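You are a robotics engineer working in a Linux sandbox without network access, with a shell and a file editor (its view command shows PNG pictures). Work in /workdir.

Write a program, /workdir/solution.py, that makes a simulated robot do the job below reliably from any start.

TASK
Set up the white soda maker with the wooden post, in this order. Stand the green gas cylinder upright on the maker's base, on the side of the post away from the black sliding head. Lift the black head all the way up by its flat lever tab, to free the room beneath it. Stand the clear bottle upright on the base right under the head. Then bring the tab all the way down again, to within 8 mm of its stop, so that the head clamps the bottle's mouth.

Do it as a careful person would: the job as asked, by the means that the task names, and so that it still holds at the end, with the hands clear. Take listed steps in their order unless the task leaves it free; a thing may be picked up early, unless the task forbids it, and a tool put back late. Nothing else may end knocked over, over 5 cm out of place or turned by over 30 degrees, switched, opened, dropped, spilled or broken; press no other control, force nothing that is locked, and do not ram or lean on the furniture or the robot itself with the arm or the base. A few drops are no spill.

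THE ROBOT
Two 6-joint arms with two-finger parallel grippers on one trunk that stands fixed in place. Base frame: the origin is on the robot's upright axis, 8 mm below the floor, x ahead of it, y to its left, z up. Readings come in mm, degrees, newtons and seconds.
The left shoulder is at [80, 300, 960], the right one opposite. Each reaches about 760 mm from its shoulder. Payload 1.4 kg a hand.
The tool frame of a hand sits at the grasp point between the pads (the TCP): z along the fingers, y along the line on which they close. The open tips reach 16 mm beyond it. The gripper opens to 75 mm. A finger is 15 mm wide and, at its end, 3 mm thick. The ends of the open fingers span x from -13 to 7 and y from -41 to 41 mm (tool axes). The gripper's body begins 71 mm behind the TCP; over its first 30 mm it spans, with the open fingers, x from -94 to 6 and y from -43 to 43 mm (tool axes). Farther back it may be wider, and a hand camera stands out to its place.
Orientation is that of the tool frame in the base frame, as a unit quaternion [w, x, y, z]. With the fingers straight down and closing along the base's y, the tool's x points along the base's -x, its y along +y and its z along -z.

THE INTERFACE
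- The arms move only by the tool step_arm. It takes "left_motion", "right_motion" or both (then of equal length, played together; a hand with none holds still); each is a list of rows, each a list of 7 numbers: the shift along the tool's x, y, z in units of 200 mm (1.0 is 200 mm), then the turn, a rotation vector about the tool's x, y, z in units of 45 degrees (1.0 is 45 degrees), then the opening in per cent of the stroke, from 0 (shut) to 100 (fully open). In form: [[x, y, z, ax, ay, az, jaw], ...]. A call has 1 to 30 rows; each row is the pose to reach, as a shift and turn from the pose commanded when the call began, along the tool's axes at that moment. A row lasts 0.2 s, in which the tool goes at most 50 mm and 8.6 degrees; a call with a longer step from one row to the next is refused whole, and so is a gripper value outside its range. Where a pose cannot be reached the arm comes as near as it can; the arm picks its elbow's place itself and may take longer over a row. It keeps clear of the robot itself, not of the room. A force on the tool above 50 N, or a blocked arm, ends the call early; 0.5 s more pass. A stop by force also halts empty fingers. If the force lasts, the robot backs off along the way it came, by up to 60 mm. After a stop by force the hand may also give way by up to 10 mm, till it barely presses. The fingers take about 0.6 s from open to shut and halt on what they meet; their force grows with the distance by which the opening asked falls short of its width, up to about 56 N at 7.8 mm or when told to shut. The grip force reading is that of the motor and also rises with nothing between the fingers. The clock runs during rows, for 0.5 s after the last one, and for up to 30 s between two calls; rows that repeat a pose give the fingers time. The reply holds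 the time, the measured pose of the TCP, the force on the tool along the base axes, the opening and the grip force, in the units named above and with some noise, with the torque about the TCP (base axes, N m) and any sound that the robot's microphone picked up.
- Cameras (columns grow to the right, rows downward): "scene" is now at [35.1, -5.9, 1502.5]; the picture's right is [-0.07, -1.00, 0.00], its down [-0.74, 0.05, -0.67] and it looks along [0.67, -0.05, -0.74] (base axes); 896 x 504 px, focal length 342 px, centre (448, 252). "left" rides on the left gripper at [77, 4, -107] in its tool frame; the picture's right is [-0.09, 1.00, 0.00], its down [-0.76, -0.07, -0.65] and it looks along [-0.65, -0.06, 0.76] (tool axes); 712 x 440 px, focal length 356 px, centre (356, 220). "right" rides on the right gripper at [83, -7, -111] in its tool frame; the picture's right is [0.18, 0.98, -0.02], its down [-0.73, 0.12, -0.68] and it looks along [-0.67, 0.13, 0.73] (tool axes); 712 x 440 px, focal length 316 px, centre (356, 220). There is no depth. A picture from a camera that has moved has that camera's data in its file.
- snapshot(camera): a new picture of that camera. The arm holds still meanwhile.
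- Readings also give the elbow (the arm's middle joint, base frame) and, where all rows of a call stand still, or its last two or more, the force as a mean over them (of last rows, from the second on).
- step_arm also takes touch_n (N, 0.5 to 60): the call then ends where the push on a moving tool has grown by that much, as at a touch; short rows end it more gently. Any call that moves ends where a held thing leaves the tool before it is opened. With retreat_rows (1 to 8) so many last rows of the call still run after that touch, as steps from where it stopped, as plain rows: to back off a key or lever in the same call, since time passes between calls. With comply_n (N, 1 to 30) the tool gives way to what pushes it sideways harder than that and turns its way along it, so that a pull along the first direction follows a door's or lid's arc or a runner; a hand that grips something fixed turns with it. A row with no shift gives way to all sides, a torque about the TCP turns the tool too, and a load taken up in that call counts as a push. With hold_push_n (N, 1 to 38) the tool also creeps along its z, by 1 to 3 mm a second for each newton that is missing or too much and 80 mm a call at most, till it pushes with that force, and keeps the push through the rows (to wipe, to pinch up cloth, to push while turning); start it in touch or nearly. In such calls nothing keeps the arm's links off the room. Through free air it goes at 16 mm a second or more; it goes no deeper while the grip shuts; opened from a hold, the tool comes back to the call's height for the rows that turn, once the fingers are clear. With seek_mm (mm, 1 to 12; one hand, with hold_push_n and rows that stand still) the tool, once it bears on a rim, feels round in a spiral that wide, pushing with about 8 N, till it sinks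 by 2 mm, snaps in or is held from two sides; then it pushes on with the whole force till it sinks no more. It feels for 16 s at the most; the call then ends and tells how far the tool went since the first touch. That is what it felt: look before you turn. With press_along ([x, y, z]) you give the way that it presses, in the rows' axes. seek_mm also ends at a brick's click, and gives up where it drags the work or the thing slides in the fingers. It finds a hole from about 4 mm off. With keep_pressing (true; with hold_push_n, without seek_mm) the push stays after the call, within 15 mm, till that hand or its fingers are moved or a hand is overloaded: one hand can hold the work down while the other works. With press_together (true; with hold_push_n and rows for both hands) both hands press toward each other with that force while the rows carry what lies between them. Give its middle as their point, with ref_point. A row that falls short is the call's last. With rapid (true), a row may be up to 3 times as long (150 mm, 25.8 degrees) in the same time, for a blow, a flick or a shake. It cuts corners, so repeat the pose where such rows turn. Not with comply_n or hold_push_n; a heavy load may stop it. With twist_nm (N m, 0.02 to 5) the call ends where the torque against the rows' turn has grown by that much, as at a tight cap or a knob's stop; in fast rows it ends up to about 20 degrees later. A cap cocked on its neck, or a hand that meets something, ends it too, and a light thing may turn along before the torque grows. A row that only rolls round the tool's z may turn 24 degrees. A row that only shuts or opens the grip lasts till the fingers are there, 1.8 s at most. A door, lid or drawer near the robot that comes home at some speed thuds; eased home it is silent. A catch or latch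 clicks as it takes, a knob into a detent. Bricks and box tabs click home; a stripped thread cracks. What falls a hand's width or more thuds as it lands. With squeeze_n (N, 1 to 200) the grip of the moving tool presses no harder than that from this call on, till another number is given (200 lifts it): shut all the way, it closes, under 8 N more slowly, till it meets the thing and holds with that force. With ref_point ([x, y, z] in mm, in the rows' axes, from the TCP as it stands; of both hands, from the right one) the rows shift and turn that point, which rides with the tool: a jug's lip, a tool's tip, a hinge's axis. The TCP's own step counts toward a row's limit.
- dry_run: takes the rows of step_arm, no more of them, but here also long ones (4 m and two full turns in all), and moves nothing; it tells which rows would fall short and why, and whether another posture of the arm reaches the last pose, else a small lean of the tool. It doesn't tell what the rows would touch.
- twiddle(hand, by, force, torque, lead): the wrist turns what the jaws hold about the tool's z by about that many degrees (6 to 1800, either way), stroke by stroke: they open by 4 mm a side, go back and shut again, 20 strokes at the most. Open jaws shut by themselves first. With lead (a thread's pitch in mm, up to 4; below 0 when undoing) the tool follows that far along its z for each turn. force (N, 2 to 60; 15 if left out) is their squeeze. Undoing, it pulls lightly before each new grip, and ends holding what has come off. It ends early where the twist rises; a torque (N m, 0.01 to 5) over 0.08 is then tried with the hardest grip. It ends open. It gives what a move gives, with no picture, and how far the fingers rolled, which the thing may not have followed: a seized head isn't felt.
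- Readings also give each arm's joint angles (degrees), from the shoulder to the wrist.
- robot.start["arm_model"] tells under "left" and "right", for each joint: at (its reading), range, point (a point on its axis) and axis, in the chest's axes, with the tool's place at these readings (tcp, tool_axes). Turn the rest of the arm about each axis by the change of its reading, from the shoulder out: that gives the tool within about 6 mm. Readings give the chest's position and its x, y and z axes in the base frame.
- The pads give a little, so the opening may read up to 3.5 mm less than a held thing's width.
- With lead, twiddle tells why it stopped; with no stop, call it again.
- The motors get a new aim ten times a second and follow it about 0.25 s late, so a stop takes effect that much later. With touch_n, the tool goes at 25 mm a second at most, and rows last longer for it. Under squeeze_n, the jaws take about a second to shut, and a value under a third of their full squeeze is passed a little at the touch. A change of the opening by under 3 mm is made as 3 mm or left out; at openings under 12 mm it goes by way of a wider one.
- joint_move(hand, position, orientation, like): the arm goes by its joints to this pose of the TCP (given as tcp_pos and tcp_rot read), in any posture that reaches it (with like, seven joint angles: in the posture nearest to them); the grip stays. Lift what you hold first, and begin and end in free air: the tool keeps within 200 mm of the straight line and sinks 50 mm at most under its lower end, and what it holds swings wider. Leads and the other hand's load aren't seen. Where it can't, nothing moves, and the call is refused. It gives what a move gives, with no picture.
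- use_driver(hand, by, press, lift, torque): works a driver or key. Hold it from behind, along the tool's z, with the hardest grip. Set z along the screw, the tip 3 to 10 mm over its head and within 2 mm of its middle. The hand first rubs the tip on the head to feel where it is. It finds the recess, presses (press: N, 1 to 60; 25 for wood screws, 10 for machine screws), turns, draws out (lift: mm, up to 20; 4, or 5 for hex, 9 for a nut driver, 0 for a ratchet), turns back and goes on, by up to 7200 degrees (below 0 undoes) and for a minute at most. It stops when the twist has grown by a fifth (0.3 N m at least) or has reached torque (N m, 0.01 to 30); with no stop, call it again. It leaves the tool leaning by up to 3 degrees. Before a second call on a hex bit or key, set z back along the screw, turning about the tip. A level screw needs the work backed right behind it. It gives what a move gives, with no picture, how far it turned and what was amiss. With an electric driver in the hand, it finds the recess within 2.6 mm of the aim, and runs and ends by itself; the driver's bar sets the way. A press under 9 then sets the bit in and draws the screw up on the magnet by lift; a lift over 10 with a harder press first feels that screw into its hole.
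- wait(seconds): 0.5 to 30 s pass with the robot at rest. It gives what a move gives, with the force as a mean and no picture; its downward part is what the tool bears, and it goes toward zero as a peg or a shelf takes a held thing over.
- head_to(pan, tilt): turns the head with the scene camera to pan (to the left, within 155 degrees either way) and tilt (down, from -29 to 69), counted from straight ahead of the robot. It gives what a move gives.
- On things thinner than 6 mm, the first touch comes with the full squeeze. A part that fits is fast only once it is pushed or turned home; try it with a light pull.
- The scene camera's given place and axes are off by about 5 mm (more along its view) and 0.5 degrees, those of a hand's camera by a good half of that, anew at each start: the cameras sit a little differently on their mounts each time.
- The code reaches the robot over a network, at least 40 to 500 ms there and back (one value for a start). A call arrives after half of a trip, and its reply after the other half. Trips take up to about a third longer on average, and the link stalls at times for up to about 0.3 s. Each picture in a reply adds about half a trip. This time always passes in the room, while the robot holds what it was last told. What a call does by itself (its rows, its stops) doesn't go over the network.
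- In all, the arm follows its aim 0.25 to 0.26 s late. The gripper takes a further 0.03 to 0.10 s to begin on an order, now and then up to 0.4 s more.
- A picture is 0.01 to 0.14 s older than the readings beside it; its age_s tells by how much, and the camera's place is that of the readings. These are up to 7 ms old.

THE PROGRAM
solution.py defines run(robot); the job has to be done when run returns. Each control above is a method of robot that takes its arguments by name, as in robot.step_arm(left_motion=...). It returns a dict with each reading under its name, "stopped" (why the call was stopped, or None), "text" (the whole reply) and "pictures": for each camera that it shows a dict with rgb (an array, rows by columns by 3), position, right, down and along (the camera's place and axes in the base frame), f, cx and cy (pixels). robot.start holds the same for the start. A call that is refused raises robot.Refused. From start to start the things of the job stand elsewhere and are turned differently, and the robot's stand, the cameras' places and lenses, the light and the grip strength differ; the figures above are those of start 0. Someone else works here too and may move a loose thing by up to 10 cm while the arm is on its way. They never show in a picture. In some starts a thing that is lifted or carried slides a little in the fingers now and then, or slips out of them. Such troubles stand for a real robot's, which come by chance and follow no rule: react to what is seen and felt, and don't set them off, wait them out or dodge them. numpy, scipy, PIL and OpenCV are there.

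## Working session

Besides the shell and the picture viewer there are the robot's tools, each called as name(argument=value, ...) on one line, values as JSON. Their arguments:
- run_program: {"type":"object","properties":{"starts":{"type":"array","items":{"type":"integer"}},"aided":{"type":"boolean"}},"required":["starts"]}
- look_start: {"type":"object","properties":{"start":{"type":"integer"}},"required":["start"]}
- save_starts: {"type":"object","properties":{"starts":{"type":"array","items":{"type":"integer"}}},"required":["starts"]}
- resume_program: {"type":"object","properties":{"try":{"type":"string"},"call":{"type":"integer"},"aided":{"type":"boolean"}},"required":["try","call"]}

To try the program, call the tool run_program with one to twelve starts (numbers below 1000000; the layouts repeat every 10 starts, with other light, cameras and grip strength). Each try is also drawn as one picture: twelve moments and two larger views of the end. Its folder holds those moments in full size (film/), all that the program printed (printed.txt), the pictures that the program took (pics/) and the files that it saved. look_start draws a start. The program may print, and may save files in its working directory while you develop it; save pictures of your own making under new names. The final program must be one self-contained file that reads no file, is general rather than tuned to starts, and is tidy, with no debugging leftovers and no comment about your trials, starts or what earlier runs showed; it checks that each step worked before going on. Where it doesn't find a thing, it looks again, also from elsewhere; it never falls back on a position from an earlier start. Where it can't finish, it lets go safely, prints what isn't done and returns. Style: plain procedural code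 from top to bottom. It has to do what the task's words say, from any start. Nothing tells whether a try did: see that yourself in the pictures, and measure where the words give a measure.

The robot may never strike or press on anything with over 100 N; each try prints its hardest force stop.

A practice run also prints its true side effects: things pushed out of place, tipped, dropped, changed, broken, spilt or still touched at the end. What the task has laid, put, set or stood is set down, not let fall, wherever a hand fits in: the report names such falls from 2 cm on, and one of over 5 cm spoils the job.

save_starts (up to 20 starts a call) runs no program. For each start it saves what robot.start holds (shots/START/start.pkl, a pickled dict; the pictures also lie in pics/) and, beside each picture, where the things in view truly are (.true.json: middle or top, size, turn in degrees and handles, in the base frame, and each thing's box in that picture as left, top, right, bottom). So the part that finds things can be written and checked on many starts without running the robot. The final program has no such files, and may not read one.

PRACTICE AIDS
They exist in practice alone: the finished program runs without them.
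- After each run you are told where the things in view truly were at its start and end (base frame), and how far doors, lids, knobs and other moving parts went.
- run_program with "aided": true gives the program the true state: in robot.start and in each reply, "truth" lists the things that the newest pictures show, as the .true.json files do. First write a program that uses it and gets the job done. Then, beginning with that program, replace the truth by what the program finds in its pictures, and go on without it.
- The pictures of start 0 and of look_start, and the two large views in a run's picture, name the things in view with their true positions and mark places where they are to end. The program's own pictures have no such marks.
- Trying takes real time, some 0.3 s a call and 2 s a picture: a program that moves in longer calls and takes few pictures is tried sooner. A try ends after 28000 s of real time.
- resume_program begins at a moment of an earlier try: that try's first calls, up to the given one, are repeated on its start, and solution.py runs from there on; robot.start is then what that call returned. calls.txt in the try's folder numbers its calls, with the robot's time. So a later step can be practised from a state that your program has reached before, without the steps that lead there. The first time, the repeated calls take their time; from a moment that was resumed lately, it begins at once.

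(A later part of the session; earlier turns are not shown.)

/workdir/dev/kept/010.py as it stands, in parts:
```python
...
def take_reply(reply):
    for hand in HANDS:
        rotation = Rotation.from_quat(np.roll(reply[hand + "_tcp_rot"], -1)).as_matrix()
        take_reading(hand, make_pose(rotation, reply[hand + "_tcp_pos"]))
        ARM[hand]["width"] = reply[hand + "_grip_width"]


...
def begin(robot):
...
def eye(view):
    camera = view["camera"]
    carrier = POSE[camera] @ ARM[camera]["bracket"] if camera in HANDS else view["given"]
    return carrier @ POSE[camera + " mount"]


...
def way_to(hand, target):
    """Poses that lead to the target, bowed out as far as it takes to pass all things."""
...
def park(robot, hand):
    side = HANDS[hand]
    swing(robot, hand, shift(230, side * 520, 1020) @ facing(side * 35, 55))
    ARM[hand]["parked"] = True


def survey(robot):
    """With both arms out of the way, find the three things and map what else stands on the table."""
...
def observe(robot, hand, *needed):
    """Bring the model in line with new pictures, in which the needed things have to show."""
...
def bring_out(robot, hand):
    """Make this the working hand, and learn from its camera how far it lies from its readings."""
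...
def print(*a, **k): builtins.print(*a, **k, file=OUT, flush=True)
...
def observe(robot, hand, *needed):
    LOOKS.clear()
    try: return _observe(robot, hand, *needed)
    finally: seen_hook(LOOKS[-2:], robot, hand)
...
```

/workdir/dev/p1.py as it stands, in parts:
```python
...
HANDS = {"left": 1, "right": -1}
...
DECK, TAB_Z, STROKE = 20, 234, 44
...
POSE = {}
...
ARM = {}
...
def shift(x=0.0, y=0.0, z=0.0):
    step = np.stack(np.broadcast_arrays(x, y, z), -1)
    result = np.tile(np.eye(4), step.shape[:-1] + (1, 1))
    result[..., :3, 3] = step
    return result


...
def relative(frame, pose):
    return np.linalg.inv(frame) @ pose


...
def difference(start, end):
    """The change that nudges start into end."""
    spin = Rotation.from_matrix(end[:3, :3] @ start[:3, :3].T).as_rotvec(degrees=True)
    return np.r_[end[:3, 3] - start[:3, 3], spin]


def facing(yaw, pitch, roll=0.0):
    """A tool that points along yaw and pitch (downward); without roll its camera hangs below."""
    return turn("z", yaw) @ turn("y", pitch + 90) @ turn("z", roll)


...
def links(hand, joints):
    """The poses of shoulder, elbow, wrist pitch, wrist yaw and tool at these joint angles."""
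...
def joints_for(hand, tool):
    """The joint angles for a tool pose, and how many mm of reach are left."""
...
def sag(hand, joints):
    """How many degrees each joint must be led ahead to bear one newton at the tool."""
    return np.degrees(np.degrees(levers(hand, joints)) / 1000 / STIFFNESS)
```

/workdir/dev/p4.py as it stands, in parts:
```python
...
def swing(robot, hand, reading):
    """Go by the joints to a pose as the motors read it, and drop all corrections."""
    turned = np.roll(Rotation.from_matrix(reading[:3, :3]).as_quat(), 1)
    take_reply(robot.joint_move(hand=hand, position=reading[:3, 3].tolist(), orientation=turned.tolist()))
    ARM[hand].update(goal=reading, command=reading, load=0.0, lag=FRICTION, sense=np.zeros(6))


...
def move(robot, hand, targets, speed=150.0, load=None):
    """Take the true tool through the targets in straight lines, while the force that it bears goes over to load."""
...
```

```bash
cd /workdir; cat dev/p6.py dev/e5.py dev/wrap.py dev/mk.sh
```

```text
# ---------------------------------------------------------------- looking

def park(robot, hand):
    side = HANDS[hand]
    swing(robot, hand, shift(230, side * 520, 1020) @ facing(side * 35, 55))
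    ARM[hand]["parked"] = True


def survey(robot):
    """With both arms out of the way, find the three things and map what else stands on the table."""
    views = []
    for pan in (-59, -41, -23, 49, 31, 13, -5):
        robot.head_to(pan=pan, tilt=38)
        views.append((abs(pan + 5), pan, look(robot, "scene")))
    views = [entry[-1] for entry in sorted(views)]
    for name in ("maker", "cylinder", "bottle"):
        if not any(search(view, name) for view in views):
            raise RuntimeError(f"the {name} is not to be seen")
        POSE.setdefault("head", POSE["maker"])
    fit(views, list(SOLIDS), {"scene mount": (5, 5, 7, 0.5, 0.5, 0.5), "table": (15, 15, 10, 0, 0, 0),
                              "maker": (3, 3, 0, 0, 0, 2), **dict.fromkeys(PROFILE, (5, 3, 0, 0, 0, 0))}, 1)
    find_head(views[:3])
    map_clutter(raised_points(views[0], views[1:]))


def match(views, name):
    """How well a thing's outline lies on edges in all these views."""
    scores, counts = np.transpose([agreement(view, name) for view in views])
    return scores @ counts / (counts.sum() + 5)


def find_head(views):
    """Measure how far the head is lifted."""
    scores = {}
    for lift in range(0, STROKE + 1, 2):
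        POSE["head"] = POSE["maker"] @ shift(z=lift)
        scores[lift] = match(views, "head")
    POSE["head"] = POSE["maker"] @ shift(z=max(scores, key=scores.get))
    fit(views, ["head"], {"head": (0, 0, 2, 0, 0, 0)}, 0)


def observe(robot, hand, *needed):
    """Bring the model in line with new pictures, in which the needed things have to show."""
    views = [look(robot, "scene"), look(robot, hand)]
    free = {hand: (3, 3, 3, 1, 1, 1), "maker": (1.5, 1.5, 0, 0, 0, 0.7), "head": (0, 0, 1, 0, 0, 0)}
    for name in PROFILE:
        free[name] = (6, 1, 3, 0, 2.5, 1) if PARENT[name] == hand else (3, 3, 0, 0, 0, 0)
    fit(views, [hand, *SOLIDS], free)
    for name in needed:
        if match(views, name) < 0.42:
            raise RuntimeError(f"the {name} is not where it was")
    return views


def lookout(hand):
    place = np.array([330, HANDS[hand] * 300 + 0.3 * POSE["maker"][1, 3], POSE["maker"][2, 3] + 240])
    return shift(*place) @ facing(bearing(POSE["maker"][:3, 3] - place), 30)


def put_away(robot, hand):
    if not ARM[hand]["parked"]:
        move(robot, hand, way_to(hand, lookout(hand)))
        park(robot, hand)


def bring_out(robot, hand):
    """Make this the working hand, and learn from its camera how far it lies from its readings."""
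    for other in set(HANDS) - {hand}:
        put_away(robot, other)
    if ARM[hand]["parked"]:
        swing(robot, hand, lookout(hand))
        ARM[hand]["parked"] = False
        view = look(robot, hand)
        fit([view], [hand], {hand + " mount": (3, 3, 4, 0.3, 0.3, 0.3)})
        fit([view], list(SOLIDS), {hand: (4, 4, 5, 3, 3, 3)}, 200)


def better_hand(plan, *details):
    return min(HANDS, key=lambda hand: plan(hand, *details)[0] + 0.03 * ARM[hand]["parked"])


# ---------------------------------------------------------------- the steps of the job

def reach(robot, hand, name, offset):
    """Bring the fingers round a thing, looking again on the way."""
    move(robot, hand, way_to(hand, backed(POSE[name] @ offset, STAND_OFF)))
    for distance in (60, 0, 0):
        observe(robot, hand, name)
        move(robot, hand, [backed(POSE[name] @ offset, distance)], 60)
        settle(robot, hand)


def heave(robot, hand, distance, limit):
    """Raise or lower the tool by this much, with a force that grows up to the limit. Tells whether it got there."""
    arm, way = ARM[hand], np.sign(distance)
    start, level, gone, gain = with_error(hand, arm["goal"], 1), POSE[hand][2, 3], 0.0, 0.0
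    while gone < abs(distance) and abs(arm["load"]) < limit:
        load = arm["load"] + way * (0.8 if gain < 3 else 0)
        move(robot, hand, [shift(z=way * min(gone + 8, abs(distance) + 4)) @ start], 50, load)
        gain = way * (POSE[hand][2, 3] - level) - gone
        gone += gain
    return gone >= abs(distance)


def unload(robot, hand):
    """Stop leading the arm, so that it stays where it is once it lets go."""
    goal = with_error(hand, ARM[hand]["goal"], 1)
    ARM[hand]["lag"] = FRICTION
    move(robot, hand, [shift(z=POSE[hand][2, 3] - goal[2, 3]) @ goal], 50, 0.0)


def holding_at(hand, name, pose):
    """The tool pose that brings the held thing to this pose in the maker's frame."""
    return POSE["maker"] @ pose @ relative(POSE[name], POSE[hand])


def pick_up(robot, hand, name, grasp):
    ARM[hand]["opening"] = 75.0
    reach(robot, hand, name, grasp)
    grip(robot, hand, 0.0)
    radii, heights = np.transpose(PROFILE[name])
    if abs(ARM[hand]["width"] - 2 * np.interp(grasp[2, 3], heights, radii)) > 9:
        raise RuntimeError(f"the fingers did not get the {name}")
    PARENT[name] = hand
    set_pose(name, POSE[hand] @ shift(y=-relative(POSE[hand], POSE[name] @ grasp)[1, 3]) @ relative(POSE[hand], POSE[name]))
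    if not heave(robot, hand, CARRY_HEIGHT - 4, 20):
        raise RuntimeError(f"the {name} does not come up")


def set_down(robot, hand, name, pose):
    move(robot, hand, [holding_at(hand, name, pose)], 25, ARM[hand]["load"] - 2)
    PARENT[name] = "maker" if pose[2, 3] > DECK / 2 else "table"
    unload(robot, hand)
    grip(robot, hand, RELEASE[name])
    set_pose(name, shift(*POSE[name][:2, 3], POSE["maker"][2, 3] + pose[2, 3]))


def draw_back(robot, hand):
    move(robot, hand, [backed(POSE[hand], STAND_OFF)], 70)


def stand(robot, name):
    """Stand the cylinder or the bottle on the base, in its slot."""
    hand = better_hand(plan_stand, name)
    bring_out(robot, hand)
    observe(robot, hand, "maker", name)
    risk, grasp, turned, side = plan_stand(hand, name)
    if risk > 10:
        raise RuntimeError(f"no hand has room to bring the {name} to the base")
    pick_up(robot, hand, name, grasp)
    beside, over_rim, slot = way_in(name, side) @ turned
    observe(robot, hand, name)
    move(robot, hand, way_to(hand, holding_at(hand, name, shift(z=CARRY_HEIGHT) @ beside)), 90)
    move(robot, hand, [holding_at(hand, name, shift(z=DECK + 12) @ beside)], 50)
    for height, first, second in ((12, beside, over_rim), (3, over_rim, slot), (4, slot, slot)):
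        observe(robot, hand, "maker", name)
        move(robot, hand, [holding_at(hand, name, shift(z=DECK + height) @ first)], 50)
        settle(robot, hand)
        move(robot, hand, [holding_at(hand, name, shift(z=DECK + height) @ second)], 50)
    set_down(robot, hand, name, shift(z=DECK) @ slot)
    draw_back(robot, hand)
    observe(robot, hand, "maker", name)


def slide_head(robot, way):
    """Take the tab between the fingers and bring it up (way 1) or down (way -1) against its stop."""
    hand = better_hand(plan_tab)
    bring_out(robot, hand)
    observe(robot, hand, "maker")
    risk, fork = plan_tab(hand)
    if risk > 10:
        raise RuntimeError("no hand has room to take the tab")
    ARM[hand]["opening"] = TAB_GAP
    reach(robot, hand, "head", fork)
    play = (TAB_GAP - TAB[1][2] + TAB[0][2]) / 2
    distance = STROKE * (way > 0) - in_maker("head")[2] + way * play
    heave(robot, hand, distance - way * 6, 26)
    heave(robot, hand, way * 14, abs(ARM[hand]["load"]) + 1.5)
    unload(robot, hand)
    move(robot, hand, [shift(z=-way * play) @ POSE[hand]], 50)
    draw_back(robot, hand)
    POSE["head"] = POSE["maker"] @ shift(z=STROKE * (way > 0))
    find_head(observe(robot, hand, "maker"))


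def in_slot(name):
    return np.linalg.norm(in_maker(name) - (0, SLOT_Y[name], DECK)) < 8


def steps_left():
    """What is still to do, in order, as (words, function, its argument)."""
    steps = []
    if not in_slot("cylinder"):
        steps.append(("stand the gas cylinder on the base", stand, "cylinder"))
    if not in_slot("bottle"):
        if in_maker("head")[2] < STROKE - 3:
            steps.append(("lift the head", slide_head, 1))
        steps.append(("stand the bottle under the head", stand, "bottle"))
    if not in_slot("bottle") or in_maker("head")[2] > 4:
        steps.append(("bring the head down on the bottle", slide_head, -1))
    return steps


def let_go(robot, hand):
    """Put down what the hand holds, where it stands firmly, and take the hand out of the way."""
    for name in held_by(hand):
        if ARM[hand]["width"] > 15:
            x, y, _ = in_maker(name)
            on_base = box_distance(np.array([x, y, DECK / 2]), BASE) < -9
            while not on_base and box_distance(np.array([x, y, 0]), BASE) < PROFILE[name][0][0] + 8:
                x -= 5
            turned = turn("z", bearing(relative(POSE["maker"], POSE[name])[:3, 0]))
            move(robot, hand, [holding_at(hand, name, shift(x, y, in_maker(name)[2]) @ turned)], 50)
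            set_down(robot, hand, name, shift(x, y, DECK * on_base) @ turned)
        else:
            PARENT[name] = "table"
            grip(robot, hand, RELEASE[name])
    unload(robot, hand)
    if ARM[hand]["opening"] < TAB_GAP:
        grip(robot, hand, 70.0)
    if POSE[hand][0, 3] > 450:
        draw_back(robot, hand)
    put_away(robot, hand)


def run(robot):
    begin(robot)
    for hand in HANDS:
        move(robot, hand, [shift(-127, 0, 35) @ POSE[hand]])
        park(robot, hand)
    survey(robot)
    for _ in range(8):
        steps = steps_left()
        if not steps:
            break
        words, action, argument = steps[0]
        try:
            action(robot, argument)
        except (RuntimeError, robot.Refused) as trouble:
            print(f"Could not {words}: {trouble}.")
            for hand in HANDS:
                if not ARM[hand]["parked"]:
                    let_go(robot, hand)
            survey(robot)

def run(robot):
    begin(robot)
    for hand in HANDS:
        move(robot, hand, [shift(-127, 0, 35) @ POSE[hand]])
        park(robot, hand)
    survey(robot)
    bring_out(robot,'right'); ARM['right']['opening']=0.
    T=shift(-42,70,DECK)@facing(8,32,90)@shift(z=-16)
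    move(robot,'right',way_to('right',POSE['maker']@shift(-20,0,40)@T)); observe(robot,'right')
    move(robot,'right',[POSE['maker']@T],50)
    ARM['right']['parked']=True; bring_out(robot,'left'); ARM['left']['opening']=TAB_GAP
    reach(robot,'left','head',shift(-6,124,TAB_Z)@facing(-70,0,-90))
    p0=POSE['right'][:3,3]
    for f in (4,8,12,15):
        move(robot,'right',[],load=-f); print('press',f,POSE['right'][:3,3]-p0,robot.last['right_wrist_force'],joints_for('right',ARM['right']['command'])[0]-ARM['right']['joints'])
    h='left'; G=POSE[h]; print('q',ARM[h]['joints'],'sag',sag(h,ARM[h]['joints'])*10); r0=ARM[h]['reading'][:3,3]; up=0; f=0; gain=0
    for k in range(22):
        f+=1.5*(gain<3)
        move(robot,h,[shift(z=12+up)@G],load=f); look(robot,'scene'); t=TRUTH['soda maker sealing head']; gain=44-t['now']-up; up=44-t['now']
        print('lift',f,ARM[h]['reading'][:3,3]-r0,robot.last['left_wrist_force'],(joints_for(h,ARM[h]['command'])[0]-ARM[h]['joints'])[1:4],'up %.1f'%up,t['centre'])
        if up>41 or t['centre'][2]-up>TRUTH['gas cylinder']['foot_top_z'][0]+234+6: break
    unload(robot,h); unload(robot,'right')


# ================= dev wrapper
import pickle, traceback, time
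np.set_printoptions(suppress=True, linewidth=220, precision=1)
import builtins
OUT = open('dbg.txt', 'w') if 'REPLAY' not in globals() else None
def print(*a, **k): builtins.print(*a, **k, file=OUT, flush=True)
LOG = []; TRUTH = {}; VIEWS = []
class Spy:
    def __init__(s, robot):
        s.r = robot; s.start = robot.start; s.Refused = robot.Refused; s.n = 0; s.note(robot.start)
        LOG.append(('start', {}, robot.start))
    def note(s, r):
        for t in r.get('truth') or []: TRUTH[t['name']] = dict(t, n=s.n)
        if 'time_s' in r: s.last = r
    def __getattr__(s, name):
        def call(**kw):
            try: r = getattr(s.r, name)(**kw)
            except s.Refused as e:
                LOG.append((name, kw, str(e))); print('REFUSED', name, e); raise
            s.n += 1; s.note(r); LOG.append((name, kw, r))
            if r['stopped']: print(s.n, 'STOPPED', r['stopped'])
            for k in r:
                if 'sound' in k or 'hear' in k: print(s.n, 'SOUND', r[k])
            return r
        return call
def true_poses():
    out = {}
    t = TRUTH.get('soda maker')
    if t: out['maker'] = shift(*t['centre'][:2], t['foot_top_z'][0]) @ turn('z', t['yaw'] + 180)
    for k, y in (('soda maker bottle stand', 60), ('soda maker gas cylinder bay', -70)):
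        u = TRUTH.get(k)
        if u and (not t or u['n'] > t['n']): out['maker'] = shift(*u['top']) @ turn('z', u['yaw'] + 180) @ shift(0, -y, -20); t = u
    return out
def report(robot, hand, tag, views=()):
    s = '%3d %-7s' % (robot.n, tag)
    if hand:
        a = ARM[hand]; s += '%s e%s miss%s L%.1f w%.0f' % (hand[0], a['error'], difference(a['goal'], a['reading'])[:3].round().astype(int), a['load'], a['width'])
    M = true_poses().get('maker')
    for name, tn in (('maker', None), ('head', 'soda maker sealing head'), ('cylinder', 'gas cylinder'), ('bottle', 'soda bottle')):
        if name not in POSE: continue
        s += ' |' + name[0]
        if views: s += ' ' + '/'.join('%d' % (100 * agreement(v, name)[0]) for v in views)
        t = TRUTH.get(tn)
        if name == 'maker':
            if M is not None: s += str(difference(M, POSE['maker'])[[0, 1, 2, 5]].round().astype(int))
        elif name == 'head': s += ' %.1f' % in_maker('head')[2] + (' T%.1f' % (44 - t['now']) if t else '')
        else:
            mid = (relative(POSE['maker'], POSE[name]) @ shift(z=PROFILE[name][-1][1] / 2))[:3, 3]
            s += str(in_maker(name).round().astype(int)) + '%.0f' % lean(POSE[name])
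            if t and M is not None: s += ' d%s%s' % ((mid - place_points(np.linalg.inv(M), np.array([t['centre']]))[0]).round().astype(int), t['tilt']) + ('?' if t['n'] < robot.n - 1 else '')
    print(' '.join(s.split()).replace('[ ', '['))
def hook(name, after=None, before=None):
    f = globals()[name]
    def g(*a, **k):
        if before: before(*a)
        r = f(*a, **k)
        if after: after(r, *a)
        return r
    globals()[name] = g
def seen_hook(r, robot, hand, *a):
    report(robot, hand, 'obs', r)
    if 'overlay' in globals(): VIEWS.append((robot.n, [overlay(v, scale=2 if v['camera'] == 'scene' else 1) for v in r]))
_observe = observe
def observe(robot, hand, *needed):
    LOOKS.clear()
    try: return _observe(robot, hand, *needed)
    finally: seen_hook(LOOKS[-2:], robot, hand)
LOOKS = []
hook('look', lambda r, *a: LOOKS.append(r))
hook('survey', lambda r, robot, *a: report(robot, None, 'survey'))
hook('heave', lambda r, robot, hand, *a: print(robot.n, 'heave', np.round(a, 1), r, 'L%.1f z%.0f' % (ARM[hand]['load'], POSE[hand][2, 3] - POSE['maker'][2, 3]), 'F', robot.last[hand + '_wrist_force']))
hook('best_choice', lambda r, f, *a: print('   ', f.__qualname__.split('.')[0], '%.2f' % r[0], r[1].round()))
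hook('stand', None, lambda robot, name: print('== stand', name, robot.last['time_s']))
hook('slide_head', None, lambda robot, way: print('== slide', way, robot.last['time_s']))
_run = run
def run(robot):
    spy = Spy(robot)
    try:
        _run(spy)
    except Exception:
        print(traceback.format_exc()[-600:])
    finally:
        if 'overlay' not in globals(): pickle.dump(LOG, open('log.pkl', 'wb'))
cd /workdir
python3 - "$@" <<'P'
import sys
s='\n\n\n'.join(open(f'dev/p{i}.py').read().strip('\n') for i in range(1,7))+'\n'
for a in sys.argv[1:]:
    if a.endswith('.py'): s+=open(a).read()
if 'final' not in sys.argv: s+=open('dev/wrap.py').read()
open('solution.py','w').write(s); compile(s,'s','exec')
import glob
n=max(int(d[5:8]) for d in glob.glob('runs/*'))+1; open(f'dev/kept/{n:03d}.py','w').write(s)
P
```

```bash
cd /workdir; ls runs; cat runs/010_start20/dbg.txt | cut -c1-260; tail -30 runs/010_start10/dbg.txt | cut -c1-200
```

```text
002_start0
004_start10
004_start11
004_start12
004_start13
004_start14
004_start15
004_start16
004_start17
004_start18
004_start19
005_start0
006_start0
007_start0
008_start1
008_start10
008_start2
008_start3
008_start4
008_start5
008_start6
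008_start7
008_start8
008_start9
009_start10
009_start20
009_start30
010_start10
010_start20
010_start30
18 survey |m[3 -2 -4 0] |h 0.5 T0.0 |c[-187 -136 0]0 d[1 0 0]0 |b[-73 190 0]0 d[3 1 0]0
    way_to 1.28 [-71.  81.  16.]
23 obs r e[3.3 -7.1 -13.7 -0.7 3.1 2.2] miss[0 -1 3] L0.0 w0 |m 82/86[3 -1 -4 0] |h 94/98 0.8 T0.0 |c 96/0[-187 -135 0]0 d[-1 0 0]0 |b 91/0[-73 190 0]0 d[2 0 0]0
    way_to 0.14 [ 6. 24.  0.]
29 obs l e[4.4 2.4 -7. -0. 0.4 -2.1] miss[0 -1 0] L0.0 w26 |m 80/70[4 -1 -4 -1] |h 93/73 -0.4 T0.0 |c 96/0[-186 -138 0]0 d[0 -2 0]0 |b 90/86[-78 189 0]0 d[-3 0 0]0
32 obs l e[5.2 1.9 -7.8 0.2 0.5 -2. ] miss[0 1 1] L0.0 w26 |m 77/62[4 -1 -4 -1] |h 93/79 -0.7 T0.0 |c 96/0[-186 -139 0]0 d[1 -4 0]0 |b 89/88[-78 188 0]0 d[-3 -1 0]0
35 obs l e[5. 2.8 -8.9 0.3 0.9 -1.8] miss[-1 0 2] L0.0 w26 |m 78/70[4 -2 -4 -1] |h 86/75 -1.2 T0.0 |c 96/0[-187 -137 0]0 d[0 -2 0]0 |b 83/90[-77 189 0]0 d[-2 0 0]0
press 4 [ 0.5  0.6 -0.1] [-1.5, 0.3, 5.5] [-0.1  2.6  1.2  4.2  0.6 -0.5]
press 8 [-0.1  1.  -0.3] [-3.6, -1.8, 9.6] [-0.   4.4  2.4  9.   1.4 -1.2]
press 12 [-1.4  0.8 -1.5] [-6.6, -3.0, 12.6] [-0.1  6.2  3.3 13.7  1.9 -2. ]
press 15 [-2.3  2.  -1.3] [-5.5, -2.3, 15.7] [-0.2  7.5  4.7 16.5  2.3 -2.6]
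q [ -5.   53.6  48.7 -14.2  48.6 -89.5] sag [ 0.  -4.4 -2.9 -8.6 -0.3 -2.5]
lift 1.5 [ 0.4 -0.3  7. ] [-3.5, -0.4, -2.8] [-0.2 -1.1 -2.1] up 0.5 [698.0, 54.0, 1123.0]
lift 3.0 [ 0.9 -0.2  7.7] [-1.5, -0.9, -3.8] [-1.4 -0.7 -3.9] up 0.5 [698.0, 54.0, 1123.0]
lift 4.5 [0.5 0.3 8.3] [-9.4, 1.4, -7.3] [-1.7 -1.7 -5. ] up 0.6 [698.0, 54.0, 1123.0]
lift 6.0 [ 0.4  0.4 14.3] [4.8, 0.3, -5.3] [-2.3 -1.9 -5.6] up 5.9 [698.0, 54.0, 1128.0]
lift 6.0 [ 0.2  0.7 21. ] [-12.3, -0.2, -9.4] [-2.2 -2.2 -4.6] up 13.3 [698.0, 54.0, 1135.0]
lift 6.0 [ 0.   1.4 32.7] [-14.8, 0.2, -8.8] [-1.8 -2.5 -4. ] up 25.5 [698.0, 54.0, 1148.0]
lift 6.0 [ 0.   1.5 44.8] [-15.0, 1.5, -2.3] [-1.6 -2.7 -4.4] up 37.5 [698.0, 54.0, 1160.0]
lift 6.0 [ 0.4  0.8 45.4] [-14.2, 2.1, -4.4] [-2.3 -2.8 -5.5] up 37.6 [698.0, 54.0, 1160.0]
lift 7.5 [ 0.2 -0.3 47. ] [6.7, 0.0, -5.4] [-3.9 -1.1 -7.5] up 37.8 [698.0, 54.0, 1160.0]
lift 9.0 [ 0.3 -0.1 46.9] [-12.7, 1.2, -10.5] [-4.7 -1.1 -9.6] up 37.9 [698.0, 54.0, 1160.0]
lift 10.5 [ 0.1 -0.5 47.7] [-10.9, 1.9, -13.1] [ -5.5  -1.2 -11.2] up 38.0 [698.0, 54.0, 1160.0]
lift 12.0 [ 0.3  0.  48. ] [-16.4, 1.5, -16.2] [ -5.5  -3.5 -10.7] up 38.2 [698.0, 54.0, 1160.0]
lift 13.5 [ 0.2 -0.1 49.5] [-4.9, 1.7, -15.7] [ -6.4  -3.3 -12.1] up 38.3 [699.0, 54.0, 1160.0]
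lift 15.0 [ 0.7 -0.2 50. ] [2.1, 2.2, -13.6] [ -7.5  -2.9 -13.8] up 38.4 [699.0, 54.0, 1160.0]
lift 16.5 [ 1.4  0.  50.7] [-6.5, 0.6, -16.7] [ -9.7   0.  -17.5] up 38.6 [699.0, 54.0, 1161.0]
lift 18.0 [ 1.4  0.2 52.2] [-0.8, 1.4, -16.9] [-10.4   0.  -19.2] up 38.7 [699.0, 54.0, 1161.0]
lift 19.5 [ 1.8  0.1 52.3] [-2.8, 0.3, -16.9] [-11.3   0.  -20.8] up 38.7 [699.0, 54.0, 1161.0]
78 STOPPED stopped in row 4 (left hand): the arm was blocked (hand on something outside); the commanded pose is now the measured one
le "solution.py", line 1064, in run
    move(robot,h,[shift(z=12+up)@G],load=f); look(robot,'scene'); t=TRUTH['soda maker sealing head']; gain=44-t['now']-up; up=44-t['now']
    ~~~~^^^^^^^^^^^^^^^^^^^^^^^^^^^^^^^^^^^
  File "solution.py", line 605, in move
    send(robot, hand, commands)
    ~~~~^^^^^^^^^^^^^^^^^^^^^^^
  File "solution.py", line 583, in send
    raise RuntimeError(f"the {hand} arm was stopped ({reply['stopped']})")
RuntimeError: the left arm was stopped (stopped in row 4 (left hand): the arm was blocked (hand on something outside); the commanded pose is now the measured one)

18 survey |m[2 -4 0 -1] |h 0.1 T0.0 |c[-185 -138 0]0 d[2 -2 0]0 |b[-74 189 0]0 d[2 0 0]0
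    way_to 0.67 [-68.  74.  14.]
23 obs r e[5.4 -9. -11.2 -0.1 2.9 2.8] miss[-1 0 2] L0.0 w0 |m 76/96[3 -4 0 -1] |h 93/0 0.1 T0.0 |c 96/0[-187 -137 0]0 d[0 -1 0]0 |b 80/97[-73 189 0]0 d[2 0 0]0
    way_to 0.12 [ 6. 22.  0.]
29 obs l e[6.2 -1.7 -1.9 0.3 0.7 -2. ] miss[-1 1 0] L0.0 w26 |m 80/54[3 -4 0 -1] |h 88/73 -1.0 T0.0 |c 94/0[-186 -141 0]0 d[0 -1 0]0 |b 76/83[-80 187 0]0 d[-1 0 0]0
32 obs l e[8.3 -1.8 -3.5 0.6 0.8 -2.4] miss[0 0 2] L0.0 w26 |m 79/65[3 -4 0 -1] |h 84/75 -1.7 T0.0 |c 94/0[-186 -141 0]0 d[0 -1 0]0 |b 81/87[-79 187 0]0 d[0 -1 0]0
35 obs l e[6.5 -2.2 -5.1 0.9 1.2 -1.6] miss[1 0 2] L0.0 w26 |m 76/64[3 -4 0 -1] |h 74/61 -2.0 T0.0 |c 94/0[-185 -142 0]0 d[0 -2 0]0 |b 73/87[-81 186 0]0 d[-1 -1 0]0
press 4 [-0.8  1.   0.1] [-0.4, 0.4, 5.8] [-0.3  2.7  0.9  4.9  0.5 -0.7]
press 8 [-1.3  0.6  0.1] [-4.6, -2.4, 8.6] [-0.2  4.5  2.1  9.7  1.3 -1.4]
press 12 [-2.1  0.8 -0.9] [-2.3, -1.0, 14.2] [-0.2  6.1  4.3 12.8  1.9 -2. ]
press 15 [-2.6  0.9 -0.9] [-1.2, -0.6, 16.0] [-0.2  7.5  4.7 17.2  2.4 -2.7]
q [ -4.5  54.6  47.1 -13.5  49.7 -89.9] sag [ 0.  -4.4 -2.9 -8.5 -0.3 -2.5]
lift 1.5 [ 0.1 -0.2  6.7] [-5.6, 0.0, -1.8] [-0.6 -0.5 -1.8] up 0.4 [699.0, 55.0, 1123.0]
lift 3.0 [-0.1 -0.3  7.5] [-7.6, 0.9, -4.7] [-0.9 -1.6 -2.9] up 0.4 [699.0, 55.0, 1123.0]
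lift 4.5 [ 0.  -0.8  8.3] [-6.0, 1.6, -6.2] [-1.7 -2.  -3.8] up 0.5 [699.0, 55.0, 1123.0]
lift 6.0 [ 0.1 -0.5  9.3] [-3.9, 0.6, -7.4] [-2.2 -2.6 -5.5] up 0.5 [699.0, 55.0, 1123.0]
lift 7.5 [ 0.2 -0.9 10.3] [8.2, 0.1, -5.7] [-3.1 -2.5 -7.4] up 0.5 [700.0, 55.0, 1123.0]
lift 9.0 [ 0.2 -0.7 10.6] [-3.7, 0.9, -9.1] [-3.7 -3.3 -8.6] up 0.6 [700.0, 55.0, 1123.0]
lift 10.5 [ 0.4 -0.9 11.7] [-5.0, 1.2, -11.8] [ -4.2  -3.7 -10.2] up 0.6 [700.0, 55.0, 1123.0]
lift 12.0 [ 0.3 -0.5 13.1] [9.9, -0.4, -9.8] [ -4.9  -4.2 -11.3] up 0.7 [700.0, 55.0, 1123.0]
lift 13.5 [ 0.6 -0.6 13. ] [-14.5, 1.1, -16.9] [ -5.8  -4.2 -12.8] up 0.7 [701.0, 54.0, 1123.0]
lift 15.0 [ 0.5 -0.8 13.8] [0.1, -0.1, -13.7] [ -6.2  -5.3 -13.3] up 0.8 [701.0, 54.0, 1123.0]
lift 16.5 [ 0.2 -0.8 14.9] [-7.2, 0.9, -18.3] [ -6.7  -6.1 -14.2] up 0.9 [701.0, 54.0, 1123.0]
lift 18.0 [ 0.5 -0.9 15.5] [-6.3, 0.6, -20.1] [ -7.4  -6.3 -15.9] up 1.0 [701.0, 54.0, 1123.0]
lift 19.5 [ 0.6 -0.8 18.4] [-10.4, 1.1, -21.5] [ -8.2  -6.1 -17.6] up 2.8 [701.0, 54.0, 1125.0]
lift 21.0 [ 0.7 -0.9 20.8] [-1.3, 1.5, -21.0] [ -8.8  -7.  -16.4] up 4.7 [701.0, 54.0, 1127.0]
lift 22.5 [-1.2 -0.1 42.5] [13.8, -0.7, -17.1] [ -9.1  -5.3 -17.9] up 26.8 [701.0, 54.0, 1149.0]
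lift 22.5 [ 0.2 -1.  60.1] [-16.6, 0.6, -25.0] [ -9.8  -4.1 -19.6] up 44.0 [702.0, 54.0, 1167.0]
```

```bash
cd /workdir; cat dev/replay.py dev/t4.py dev/viz.py; ls runs/010_start20 runs/010_start20/film
```

```text
# usage: replay.py rundir [call numbers to draw]; feeds the logged replies to the present solution.py
import pickle,sys,os,io,contextlib
run_dir=sys.argv[1]; want=[int(a) for a in sys.argv[2:] if a.isdigit()]
src=run_dir+'/solution.py' if os.path.exists(run_dir+'/solution.py') and 'new' not in sys.argv else 'solution.py'
keep='dev/kept/'+run_dir.split('/')[1][:3]+'.py'
if os.path.exists(keep) and 'new' not in sys.argv: src=keep
REPLAY=1
exec(open(src).read()+open('dev/viz.py').read())
class Fake:
    class Refused(Exception): pass
    def __init__(s): s.L=pickle.load(open(run_dir+'/log.pkl','rb')); s.start=s.L[0][2]; s.i=0
    def __getattr__(s,name):
        def call(**kw):
            s.i+=1
            if s.i>=len(s.L) or (want and s.i>max(want)+3): raise KeyboardInterrupt
            n,k,r=s.L[s.i]
            if n!=name: print('DIVERGED at',s.i,n,name,file=sys.stderr); raise KeyboardInterrupt
            if isinstance(r,str): raise s.Refused(r)
            return r
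        return call
try:
    with contextlib.redirect_stdout(sys.stdout if 'v' in sys.argv else io.StringIO()): run(Fake())
except KeyboardInterrupt: pass
ims=[]
for n,v in VIEWS:
    if n in want:
        for im in v:
            if im.shape[1]>1000: im=im[150:750,400:1400]
            im=np.ascontiguousarray(im); cv2.putText(im,str(n),(5,30),0,1,(255,255,0),2); ims.append(im)
if ims: sheet(ims,2,'/tmp/r.png',700)
import pickle,glob,json,time,sys,types
exec(''.join(open(f'dev/p{i}.py').read() for i in range(1,7)))
np.set_printoptions(suppress=True,linewidth=200,precision=1)
_bc=best_choice
def best_choice(*a):
    t=time.time(); r=_bc(*a); print('%.2f'%r[0],r[1].round(),'%.1fs'%(time.time()-t),end=' | '); return r
for n in range(10+int(sys.argv[1]),20,2):
    L=pickle.load(open(f'runs/004_start{n}/log.pkl','rb')); s=L[0][1]
    robot=types.SimpleNamespace(start=s); POSE.clear(); begin(robot); V=[]
    try:
        a,b,c=pickle.load(open(f'/tmp/st{n}.pkl','rb')); POSE.update(a); ARM.update(b); CLUTTER.update(c)
    except FileNotFoundError:
      for tag,r in L[1:]:
        if tag!='snap': take_reply(r); continue
        cam=list(r['pictures'])[0]; robot.snapshot=lambda camera:r; V.append(look(robot,cam))
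        if len(V)==7:
            for name in('maker','cylinder','bottle'):
                search(V[-1],name); POSE['head']=POSE['maker']
            fit(V,['maker','head','cylinder','bottle'],{'scene mount':(5,5,7,.5,.5,.5),'table':(15,15,10,0,0,0),'maker':(3,3,0,0,0,2),'cylinder':(5,3,0,0,0,0),'bottle':(5,3,0,0,0,0)},1)
            map_clutter(raised_points(V[-1],V[:-1])); break
      pickle.dump((POSE,ARM,CLUTTER),open(f'/tmp/st{n}.pkl','wb'))
    print('\n',n,'cyl',end=' '); [plan_stand(h,'cylinder') for h in HANDS]
    POSE['cylinder']=POSE['maker']@shift(0,-72,20)
    print('\n    up ',end=' '); [plan_tab(h) for h in HANDS]
    POSE['head']=POSE['maker']@shift(0,0,44)
    print('\n    bot',end=' '); [plan_stand(h,'bottle') for h in HANDS]
    POSE['bottle']=POSE['maker']@shift(0,60,20)
    print('\n    dwn',end=' '); [plan_tab(h) for h in HANDS]
def overlay(view, names=None, scale=1):
    im=np.clip(view['image'],0,255).astype(np.uint8).copy()
    im=cv2.resize(im,None,fx=scale,fy=scale,interpolation=cv2.INTER_CUBIC)
    B=pieces()
    for n,c in (('maker',(255,0,0)),('head',(255,255,0)),('cylinder',(255,0,255)),('bottle',(0,0,255)),('left',(0,255,0)),('right',(0,255,0))):
        if n in POSE and (names is None or n in names):
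            s,_=outline(view,n,B,4.0/scale)
            for p in (pixels(view,s)+.5)*scale-.5: cv2.circle(im,tuple(p.round().astype(int).tolist()),1 if scale==1 and view['camera']!='scene' else 0,c,-1)
    return im[::-1,::-1] if view['camera']!='scene' else im
def sheet(ims,cols,path,w=600):
    ims=[cv2.resize(np.ascontiguousarray(i),(w,int(w*.6)),interpolation=cv2.INTER_AREA) for i in ims]
    while len(ims)%cols: ims.append(ims[0]*0)
    cv2.imwrite(path,np.vstack([np.hstack(ims[i:i+cols]) for i in range(0,len(ims),cols)])[...,::-1])
runs/010_start20:
calls.txt
dbg.txt
film
film.png
log.pkl
pics
printed.txt
solution.py

runs/010_start20/film:
00_0s.png
01_11s.png
02_20s.png
03_41s.png
04_51s.png
05_62s.png
06_77s.png
07_83s.png
08_87s.png
09_93s.png
10_102s.png
11_110s.png
```

```bash
cd /workdir; python3 - <<'P'
import pickle
L=pickle.load(open('runs/010_start20/log.pkl','rb'))
import cv2, numpy as np
last=[r for n,k,r in L if n=='snapshot'][-1]
for t in last['truth']: print(t)
im=np.asarray(last['pictures']['scene']['rgb'])
cv2.imwrite('/tmp/a.png',cv2.resize(im[60:360,200:650],None,fx=3,fy=3,interpolation=cv2.INTER_CUBIC)[...,::-1])
print(L[-2][2]['text'] if not isinstance(L[-2][2],str) else L[-2])
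P
```

```text
{'name': 'gas cylinder', 'centre': [581.0, -206.0, 1021.0], 'size': [58.0, 58.0, 265.0], 'yaw': 48.0, 'tilt': 0, 'foot_top_z': [888.0, 1153.0]}
{'name': 'soda maker sealing head', 'centre': [699.0, 54.0, 1161.0], 'handles': [[687.0, 96.0, 1161.0]], 'moves': 'slides', 'axis': [0.0, 0.0, -1.0], 'now': 5.3, 'shut_open': [0.0, 44.0]}
{'name': 'soda bottle', 'centre': [593.0, 137.0, 988.0], 'size': [74.0, 71.0, 200.0], 'yaw': 102.0, 'tilt': 0, 'foot_top_z': [888.0, 1088.0]}
{'name': 'soda maker bottle stand', 'top': [705.0, 36.0, 908.0], 'size': [90.0, 90.0], 'yaw': -164.0}
{'name': 'soda maker gas button', 'centre': [713.0, 7.0, 1228.0], 'handles': [[713.0, 7.0, 1232.0]], 'moves': 'slides', 'axis': [0.0, 0.0, -1.0], 'now': -0.0, 'shut_open': [0.0, 6.0]}
{'name': 'soda maker', 'centre': [721.0, -22.0, 1056.0], 'size': [140.0, 230.0, 335.0], 'yaw': -164.0, 'tilt': 0, 'foot_top_z': [888.0, 1223.0]}
time_s: 108.6
left_tcp_pos: [674.9, 93.2, 1194.8]
left_tcp_rot: [-0.234, 0.194, -0.669, 0.679]
left_wrist_force: [-0.1, 0.8, 0.7]
left_moment: [0.03, 0.07, -0.04]
left_grip_width: 26.4
left_gripper_force: 0.2
left_joint angles: [4.7, 62.0, 0.0, 17.5, 7.7, 40.0, 89.3]
left_elbow: [312.0, 279.1, 1083.9]
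right_tcp_pos: [647.5, 34.8, 929.9]
right_tcp_rot: [0.284, 0.444, 0.729, 0.437]
right_wrist_force: [-13.2, -6.1, 2.4]
right_moment: [0.26, -0.32, -0.08]
right_grip_width: 0.0
right_gripper_force: 37.6
right_joint angles: [26.0, 50.6, 0.0, 73.1, -6.5, 90.4, 88.5]
right_elbow: [260.9, -202.2, 1126.9]
left joints allow a turn about the tool's z of: [20.0, -20.0]
chest position: [-0.3, -0.0, 959.8]
chest axes: [[1.0, 0.0001, 0.0001], [-0.0001, 1.0, 0.0], [-0.0001, 0.0, 1.0]]
head pan, tilt: [-4.9, 38.0]
stops so far: 1
stopped in row 4 (left hand): the arm was blocked (hand on something outside); the commanded pose is now the measured one
```

View /workdir/runs/010_start20/film/11_110s.png

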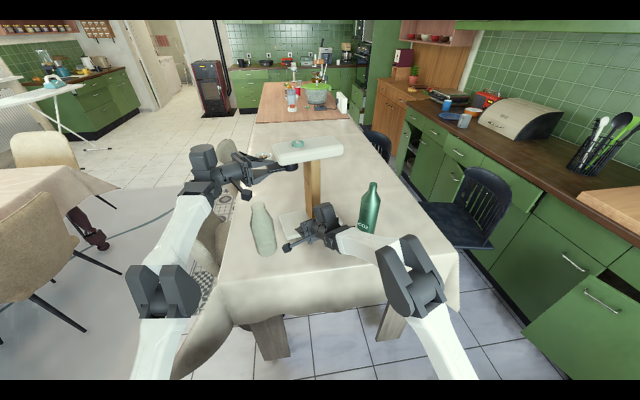

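View /tmp/a.png

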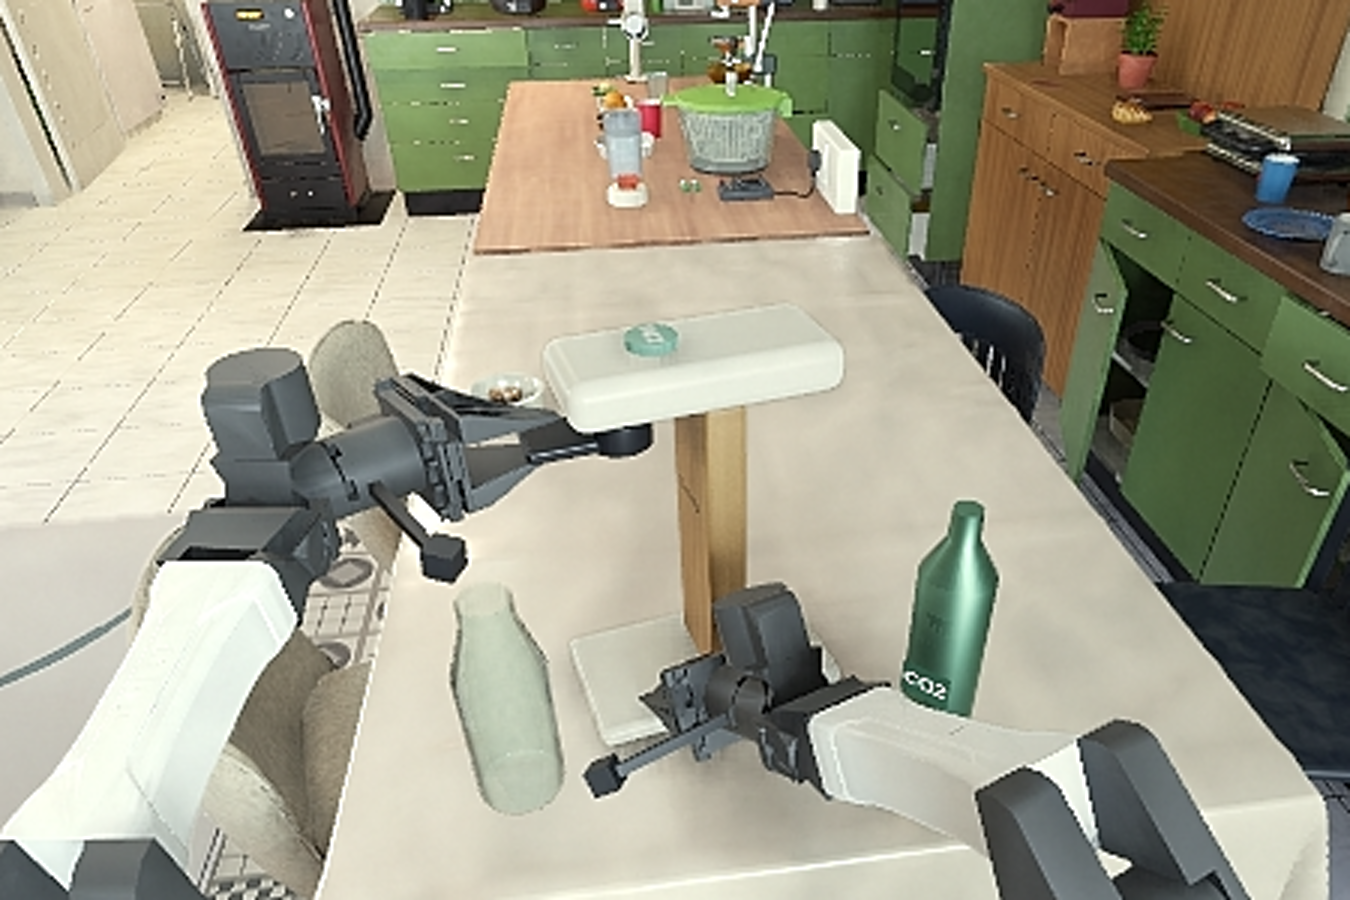

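```bash
cd /workdir; cat > dev/e6.py <<'P'

def run(robot):
    begin(robot)
    for hand in HANDS:
        move(robot, hand, [shift(-127, 0, 35) @ POSE[hand]])
        park(robot, hand)
    survey(robot)
    h='right'; arm=ARM[h]
    bring_out(robot,h); arm['opening']=0.
    T=shift(-42,70,DECK)@facing(8,32,90)@shift(z=-16)
    move(robot,h,way_to(h,POSE['maker']@shift(-20,0,40)@T)); observe(robot,h)
    move(robot,h,[POSE['maker']@T],50)
    g=arm['goal']; q=joints_for(h,g)[0]; print('sag',sag(h,q)*10); r0=arm['reading']
    def show(tag,r):
        take_reply(r); print(tag,r['time_s'],difference(r0,arm['reading']),r[h+'_wrist_force'],r['stopped'],[l for l in r['text'].split('\n')[21:] if 'chest' not in l and 'head pan' not in l])
    for F,keep in ((12,False),(20,False),(27,False),(22,True)):
        cmds=[links(h,q-f*sag(h,q))[-1] for f in list(np.linspace(0,F,13)[1:])+[F]*10]
        rows=[(difference(np.eye(4),relative(arm['command'],p))/np.repeat((200,45),3)).tolist()+[0] for p in cmds]
        r=robot.step_arm(right_motion=rows,hold_push_n=F,press_along=(-arm['command'][2,:3]).tolist(),**({'keep_pressing':True} if keep else {})); show('push %d'%F,r)
        show('wait',robot.wait(seconds=1))
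        if keep:
            show('left',robot.step_arm(left_motion=[[0,0,.02*k,0,0,0,100] for k in range(1,9)]))
        show('still',robot.step_arm(right_motion=[[0]*7]))
        swing(robot,h,shift(z=10)@g); show('swing',robot.last)
        move(robot,h,[POSE['maker']@T],50)
P
bash dev/mk.sh dev/e6.py; python3 - <<'P'
import pickle,numpy as np
for n in range(10,20):
    P,A,C=pickle.load(open(f'/tmp/st{n}.pkl','rb'))
    t=P['maker']@np.array([-15,120,280,1])
    print(n,t.round(),'yaw',np.degrees(np.arctan2(P['maker'][1,0],P['maker'][0,0])).round(),'DL',np.hypot(t[0]-60,t[1]-300).round(),'DR',np.hypot(t[0]-60,t[1]+300).round(),'bottle',(np.linalg.inv(P['maker'])@P['bottle'])[:2,3].round(),'cyl',(np.linalg.inv(P['maker'])@P['cylinder'])[:2,3].round())
P
```

```text
10 [6.750e+02 8.500e+01 1.168e+03 1.000e+00] yaw 16.0 DL 651.0 DR 726.0 bottle [-74. 189.] cyl [-185. -138.]
11 [6.820e+02 9.300e+01 1.163e+03 1.000e+00] yaw 21.0 DL 655.0 DR 735.0 bottle [-118.  206.] cyl [-148.  -64.]
12 [5.810e+02 1.410e+02 1.158e+03 1.000e+00] yaw 17.0 DL 545.0 DR 682.0 bottle [-19. 325.] cyl [-135. -263.]
13 [6.760e+02 1.860e+02 1.162e+03 1.000e+00] yaw 5.0 DL 627.0 DR 784.0 bottle [-161.  302.] cyl [ -20. -299.]
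14 [ 6.850e+02 -8.600e+01  1.154e+03  1.000e+00] yaw -3.0 DL 735.0 DR 661.0 bottle [-107.  239.] cyl [ -41. -194.]
15 [ 6.760e+02 -3.100e+01  1.171e+03  1.000e+00] yaw -5.0 DL 699.0 DR 673.0 bottle [-55. 282.] cyl [  18. -202.]
16 [ 6.630e+02 -7.400e+01  1.158e+03  1.000e+00] yaw -3.0 DL 709.0 DR 644.0 bottle [-155.  171.] cyl [ -10. -278.]
17 [ 6.580e+02 -1.000e+01  1.163e+03  1.000e+00] yaw 11.0 DL 674.0 DR 664.0 bottle [-149.  164.] cyl [ -49. -159.]
18 [6.410e+02 2.150e+02 1.159e+03 1.000e+00] yaw 6.0 DL 587.0 DR 777.0 bottle [-152.  136.] cyl [ -78. -253.]
19 [7.010e+02 2.080e+02 1.157e+03 1.000e+00] yaw 2.0 DL 648.0 DR 818.0 bottle [-65. 236.] cyl [-140. -327.]
```

run_program(starts=[10], aided=true)

```text
start 10: the program ran to its end; ended at 81 s after 45 calls; force stops 0; side effects: soda maker is still touched; picture: runs/011_start10/film.png
truly, at the start (base frame, mm): gas cylinder middle [581.0, -206.0, 1021.0], turned 48.0 degrees; soda maker gas cylinder bay top [740.0, -89.0, 908.0], turned -163.0 degrees; soda maker sealing head middle [698.0, 54.0, 1122.0], slid to 44.0 (shut 0.0, open 44.0); soda bottle middle [593.0, 137.0, 988.0], turned 102.0 degrees; soda maker bottle stand top [703.0, 36.0, 908.0], turned -163.0 degrees
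truly, at the end (base frame, mm): gas cylinder middle [581.0, -206.0, 1021.0], turned 48.0 degrees; soda maker sealing head middle [698.0, 58.0, 1122.0], slid to 44.0 (shut 0.0, open 44.0); soda bottle middle [593.0, 137.0, 988.0], turned 102.0 degrees; soda maker bottle stand top [704.0, 40.0, 908.0], turned -163.0 degrees; soda maker middle [722.0, -18.0, 1056.0], turned -163.0 degrees; soda maker gas button middle [713.0, 11.0, 1228.0], slid to -0.0 (shut 0.0, open 6.0)
truly, parts that move: soda maker sealing head slides from 0 (shut) to 44 (open) mm: 44 at the start, 44 to 44 on the way, 44 at the end; soda maker gas button slides from 0 (shut) to 6 (open) mm: -0 at the start, -0 to -0 on the way, -0 at the end
```

```bash
cd /workdir; cat runs/011_start10/dbg.txt | cut -c1-330
```

```text
18 survey |m[2 -4 0 -1] |h 0.0 T0.0 |c[-186 -138 0]0 d[2 -2 0]0 |b[-74 189 0]0 d[2 0 0]0
    way_to 0.65 [-68.  75.  14.]
23 obs r e[5.2 -8.1 -11.5 -0. 3. 2.8] miss[-1 0 1] L0.0 w0 |m 75/96[3 -4 0 -1] |h 93/0 -0.1 T0.0 |c 96/0[-187 -137 0]0 d[0 -2 0]0 |b 78/96[-74 189 0]0 d[1 0 0]0
sag [  0.   -4.7  -3.2 -12.1  -1.1   2.2]
push 12 45.6 [  2.8   4.5 -10.2   1.2  -1.5   0.6] [-5.0, -1.9, 14.4] None []
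wait 47.4 [  2.8   4.5 -10.2   1.2  -1.5   0.6] [-4.6, -2.4, 14.6] None []
still 48.3 [  2.8   4.5 -10.2   1.2  -1.5   0.6] [-5.0, -2.3, 14.2] None []
swing 49.3 [ 3.9  3.3  0.9  0.9 -0.6  0.4] [-4.3, -1.7, -0.9] None []
30 STOPPED stopped in row 22 (right hand): the arm was blocked (hand on something outside); the commanded pose is now the measured one
push 20 56.0 [ 6.   8.  -2.9  5.4 -8.6  1.4] [-12.2, -5.6, 5.1] stopped in row 22 (right hand): the arm was blocked (hand on something outside); the commanded pose is now the measured one ['stops so far: 1', 'stopped in row 22 (right hand): the arm was blocked (hand on something outside); the commanded pose is now the measured o
wait 57.8 [ 9.7  9.4 -1.7  5.1 -8.3  1.2] [-5.2, -2.6, 0.7] None ['stops so far: 1']
still 58.7 [ 9.7  9.4 -1.7  5.1 -8.3  1.2] [-4.0, -2.0, 0.2] None ['stops so far: 1']
swing 59.7 [ 3.2  2.   1.6  0.8 -0.4  0.1] [4.1, 3.0, -1.9] None []
35 STOPPED stopped in row 14 (right hand): the arm was blocked (hand on something outside); the commanded pose is now the measured one
push 27 64.2 [-6.1 -0.1 -5.5  4.3 -6.5  1.4] [-17.0, -9.2, 3.4] stopped in row 14 (right hand): the arm was blocked (hand on something outside); the commanded pose is now the measured one ['stops so far: 2', 'stopped in row 14 (right hand): the arm was blocked (hand on something outside); the commanded pose is now the measured o
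wait 65.9 [10.7  7.3 -1.6  5.  -7.8  1.2] [-2.6, -0.4, 0.7] None ['stops so far: 2']
still 66.8 [10.7  7.3 -1.6  5.  -7.8  1.2] [-1.4, -0.7, 0.2] None ['stops so far: 2']
swing 67.8 [ 4.3 -0.1  1.8  1.1 -0.4  0.2] [-0.7, -1.7, -3.7] None []
40 STOPPED stopped in row 22 (right hand): the arm was blocked (hand on something outside); the commanded pose is now the measured one
push 22 74.3 [  9.3   3.5  -3.    5.9 -10.    0.5] [-2.7, -1.2, 2.6] stopped in row 22 (right hand): the arm was blocked (hand on something outside); the commanded pose is now the measured one ['stops so far: 3', 'stopped in row 22 (right hand): the arm was blocked (hand on something outside); the commanded pose is now the measu
wait 76.0 [12.3  4.5 -1.9  5.7 -9.7  0.4] [-2.4, -1.3, 0.5] None ['stops so far: 3']
left 78.3 [12.2  4.5 -1.9  5.7 -9.7  0.4] [-1.7, -2.1, -0.3] None ['stops so far: 3']
still 79.2 [12.2  4.5 -1.9  5.7 -9.7  0.4] [-1.9, -1.4, -0.1] None ['stops so far: 3']
swing 80.2 [ 4.4 -0.7  1.5  0.6 -0.4  0. ] [-1.6, -0.2, -3.2] None []
```

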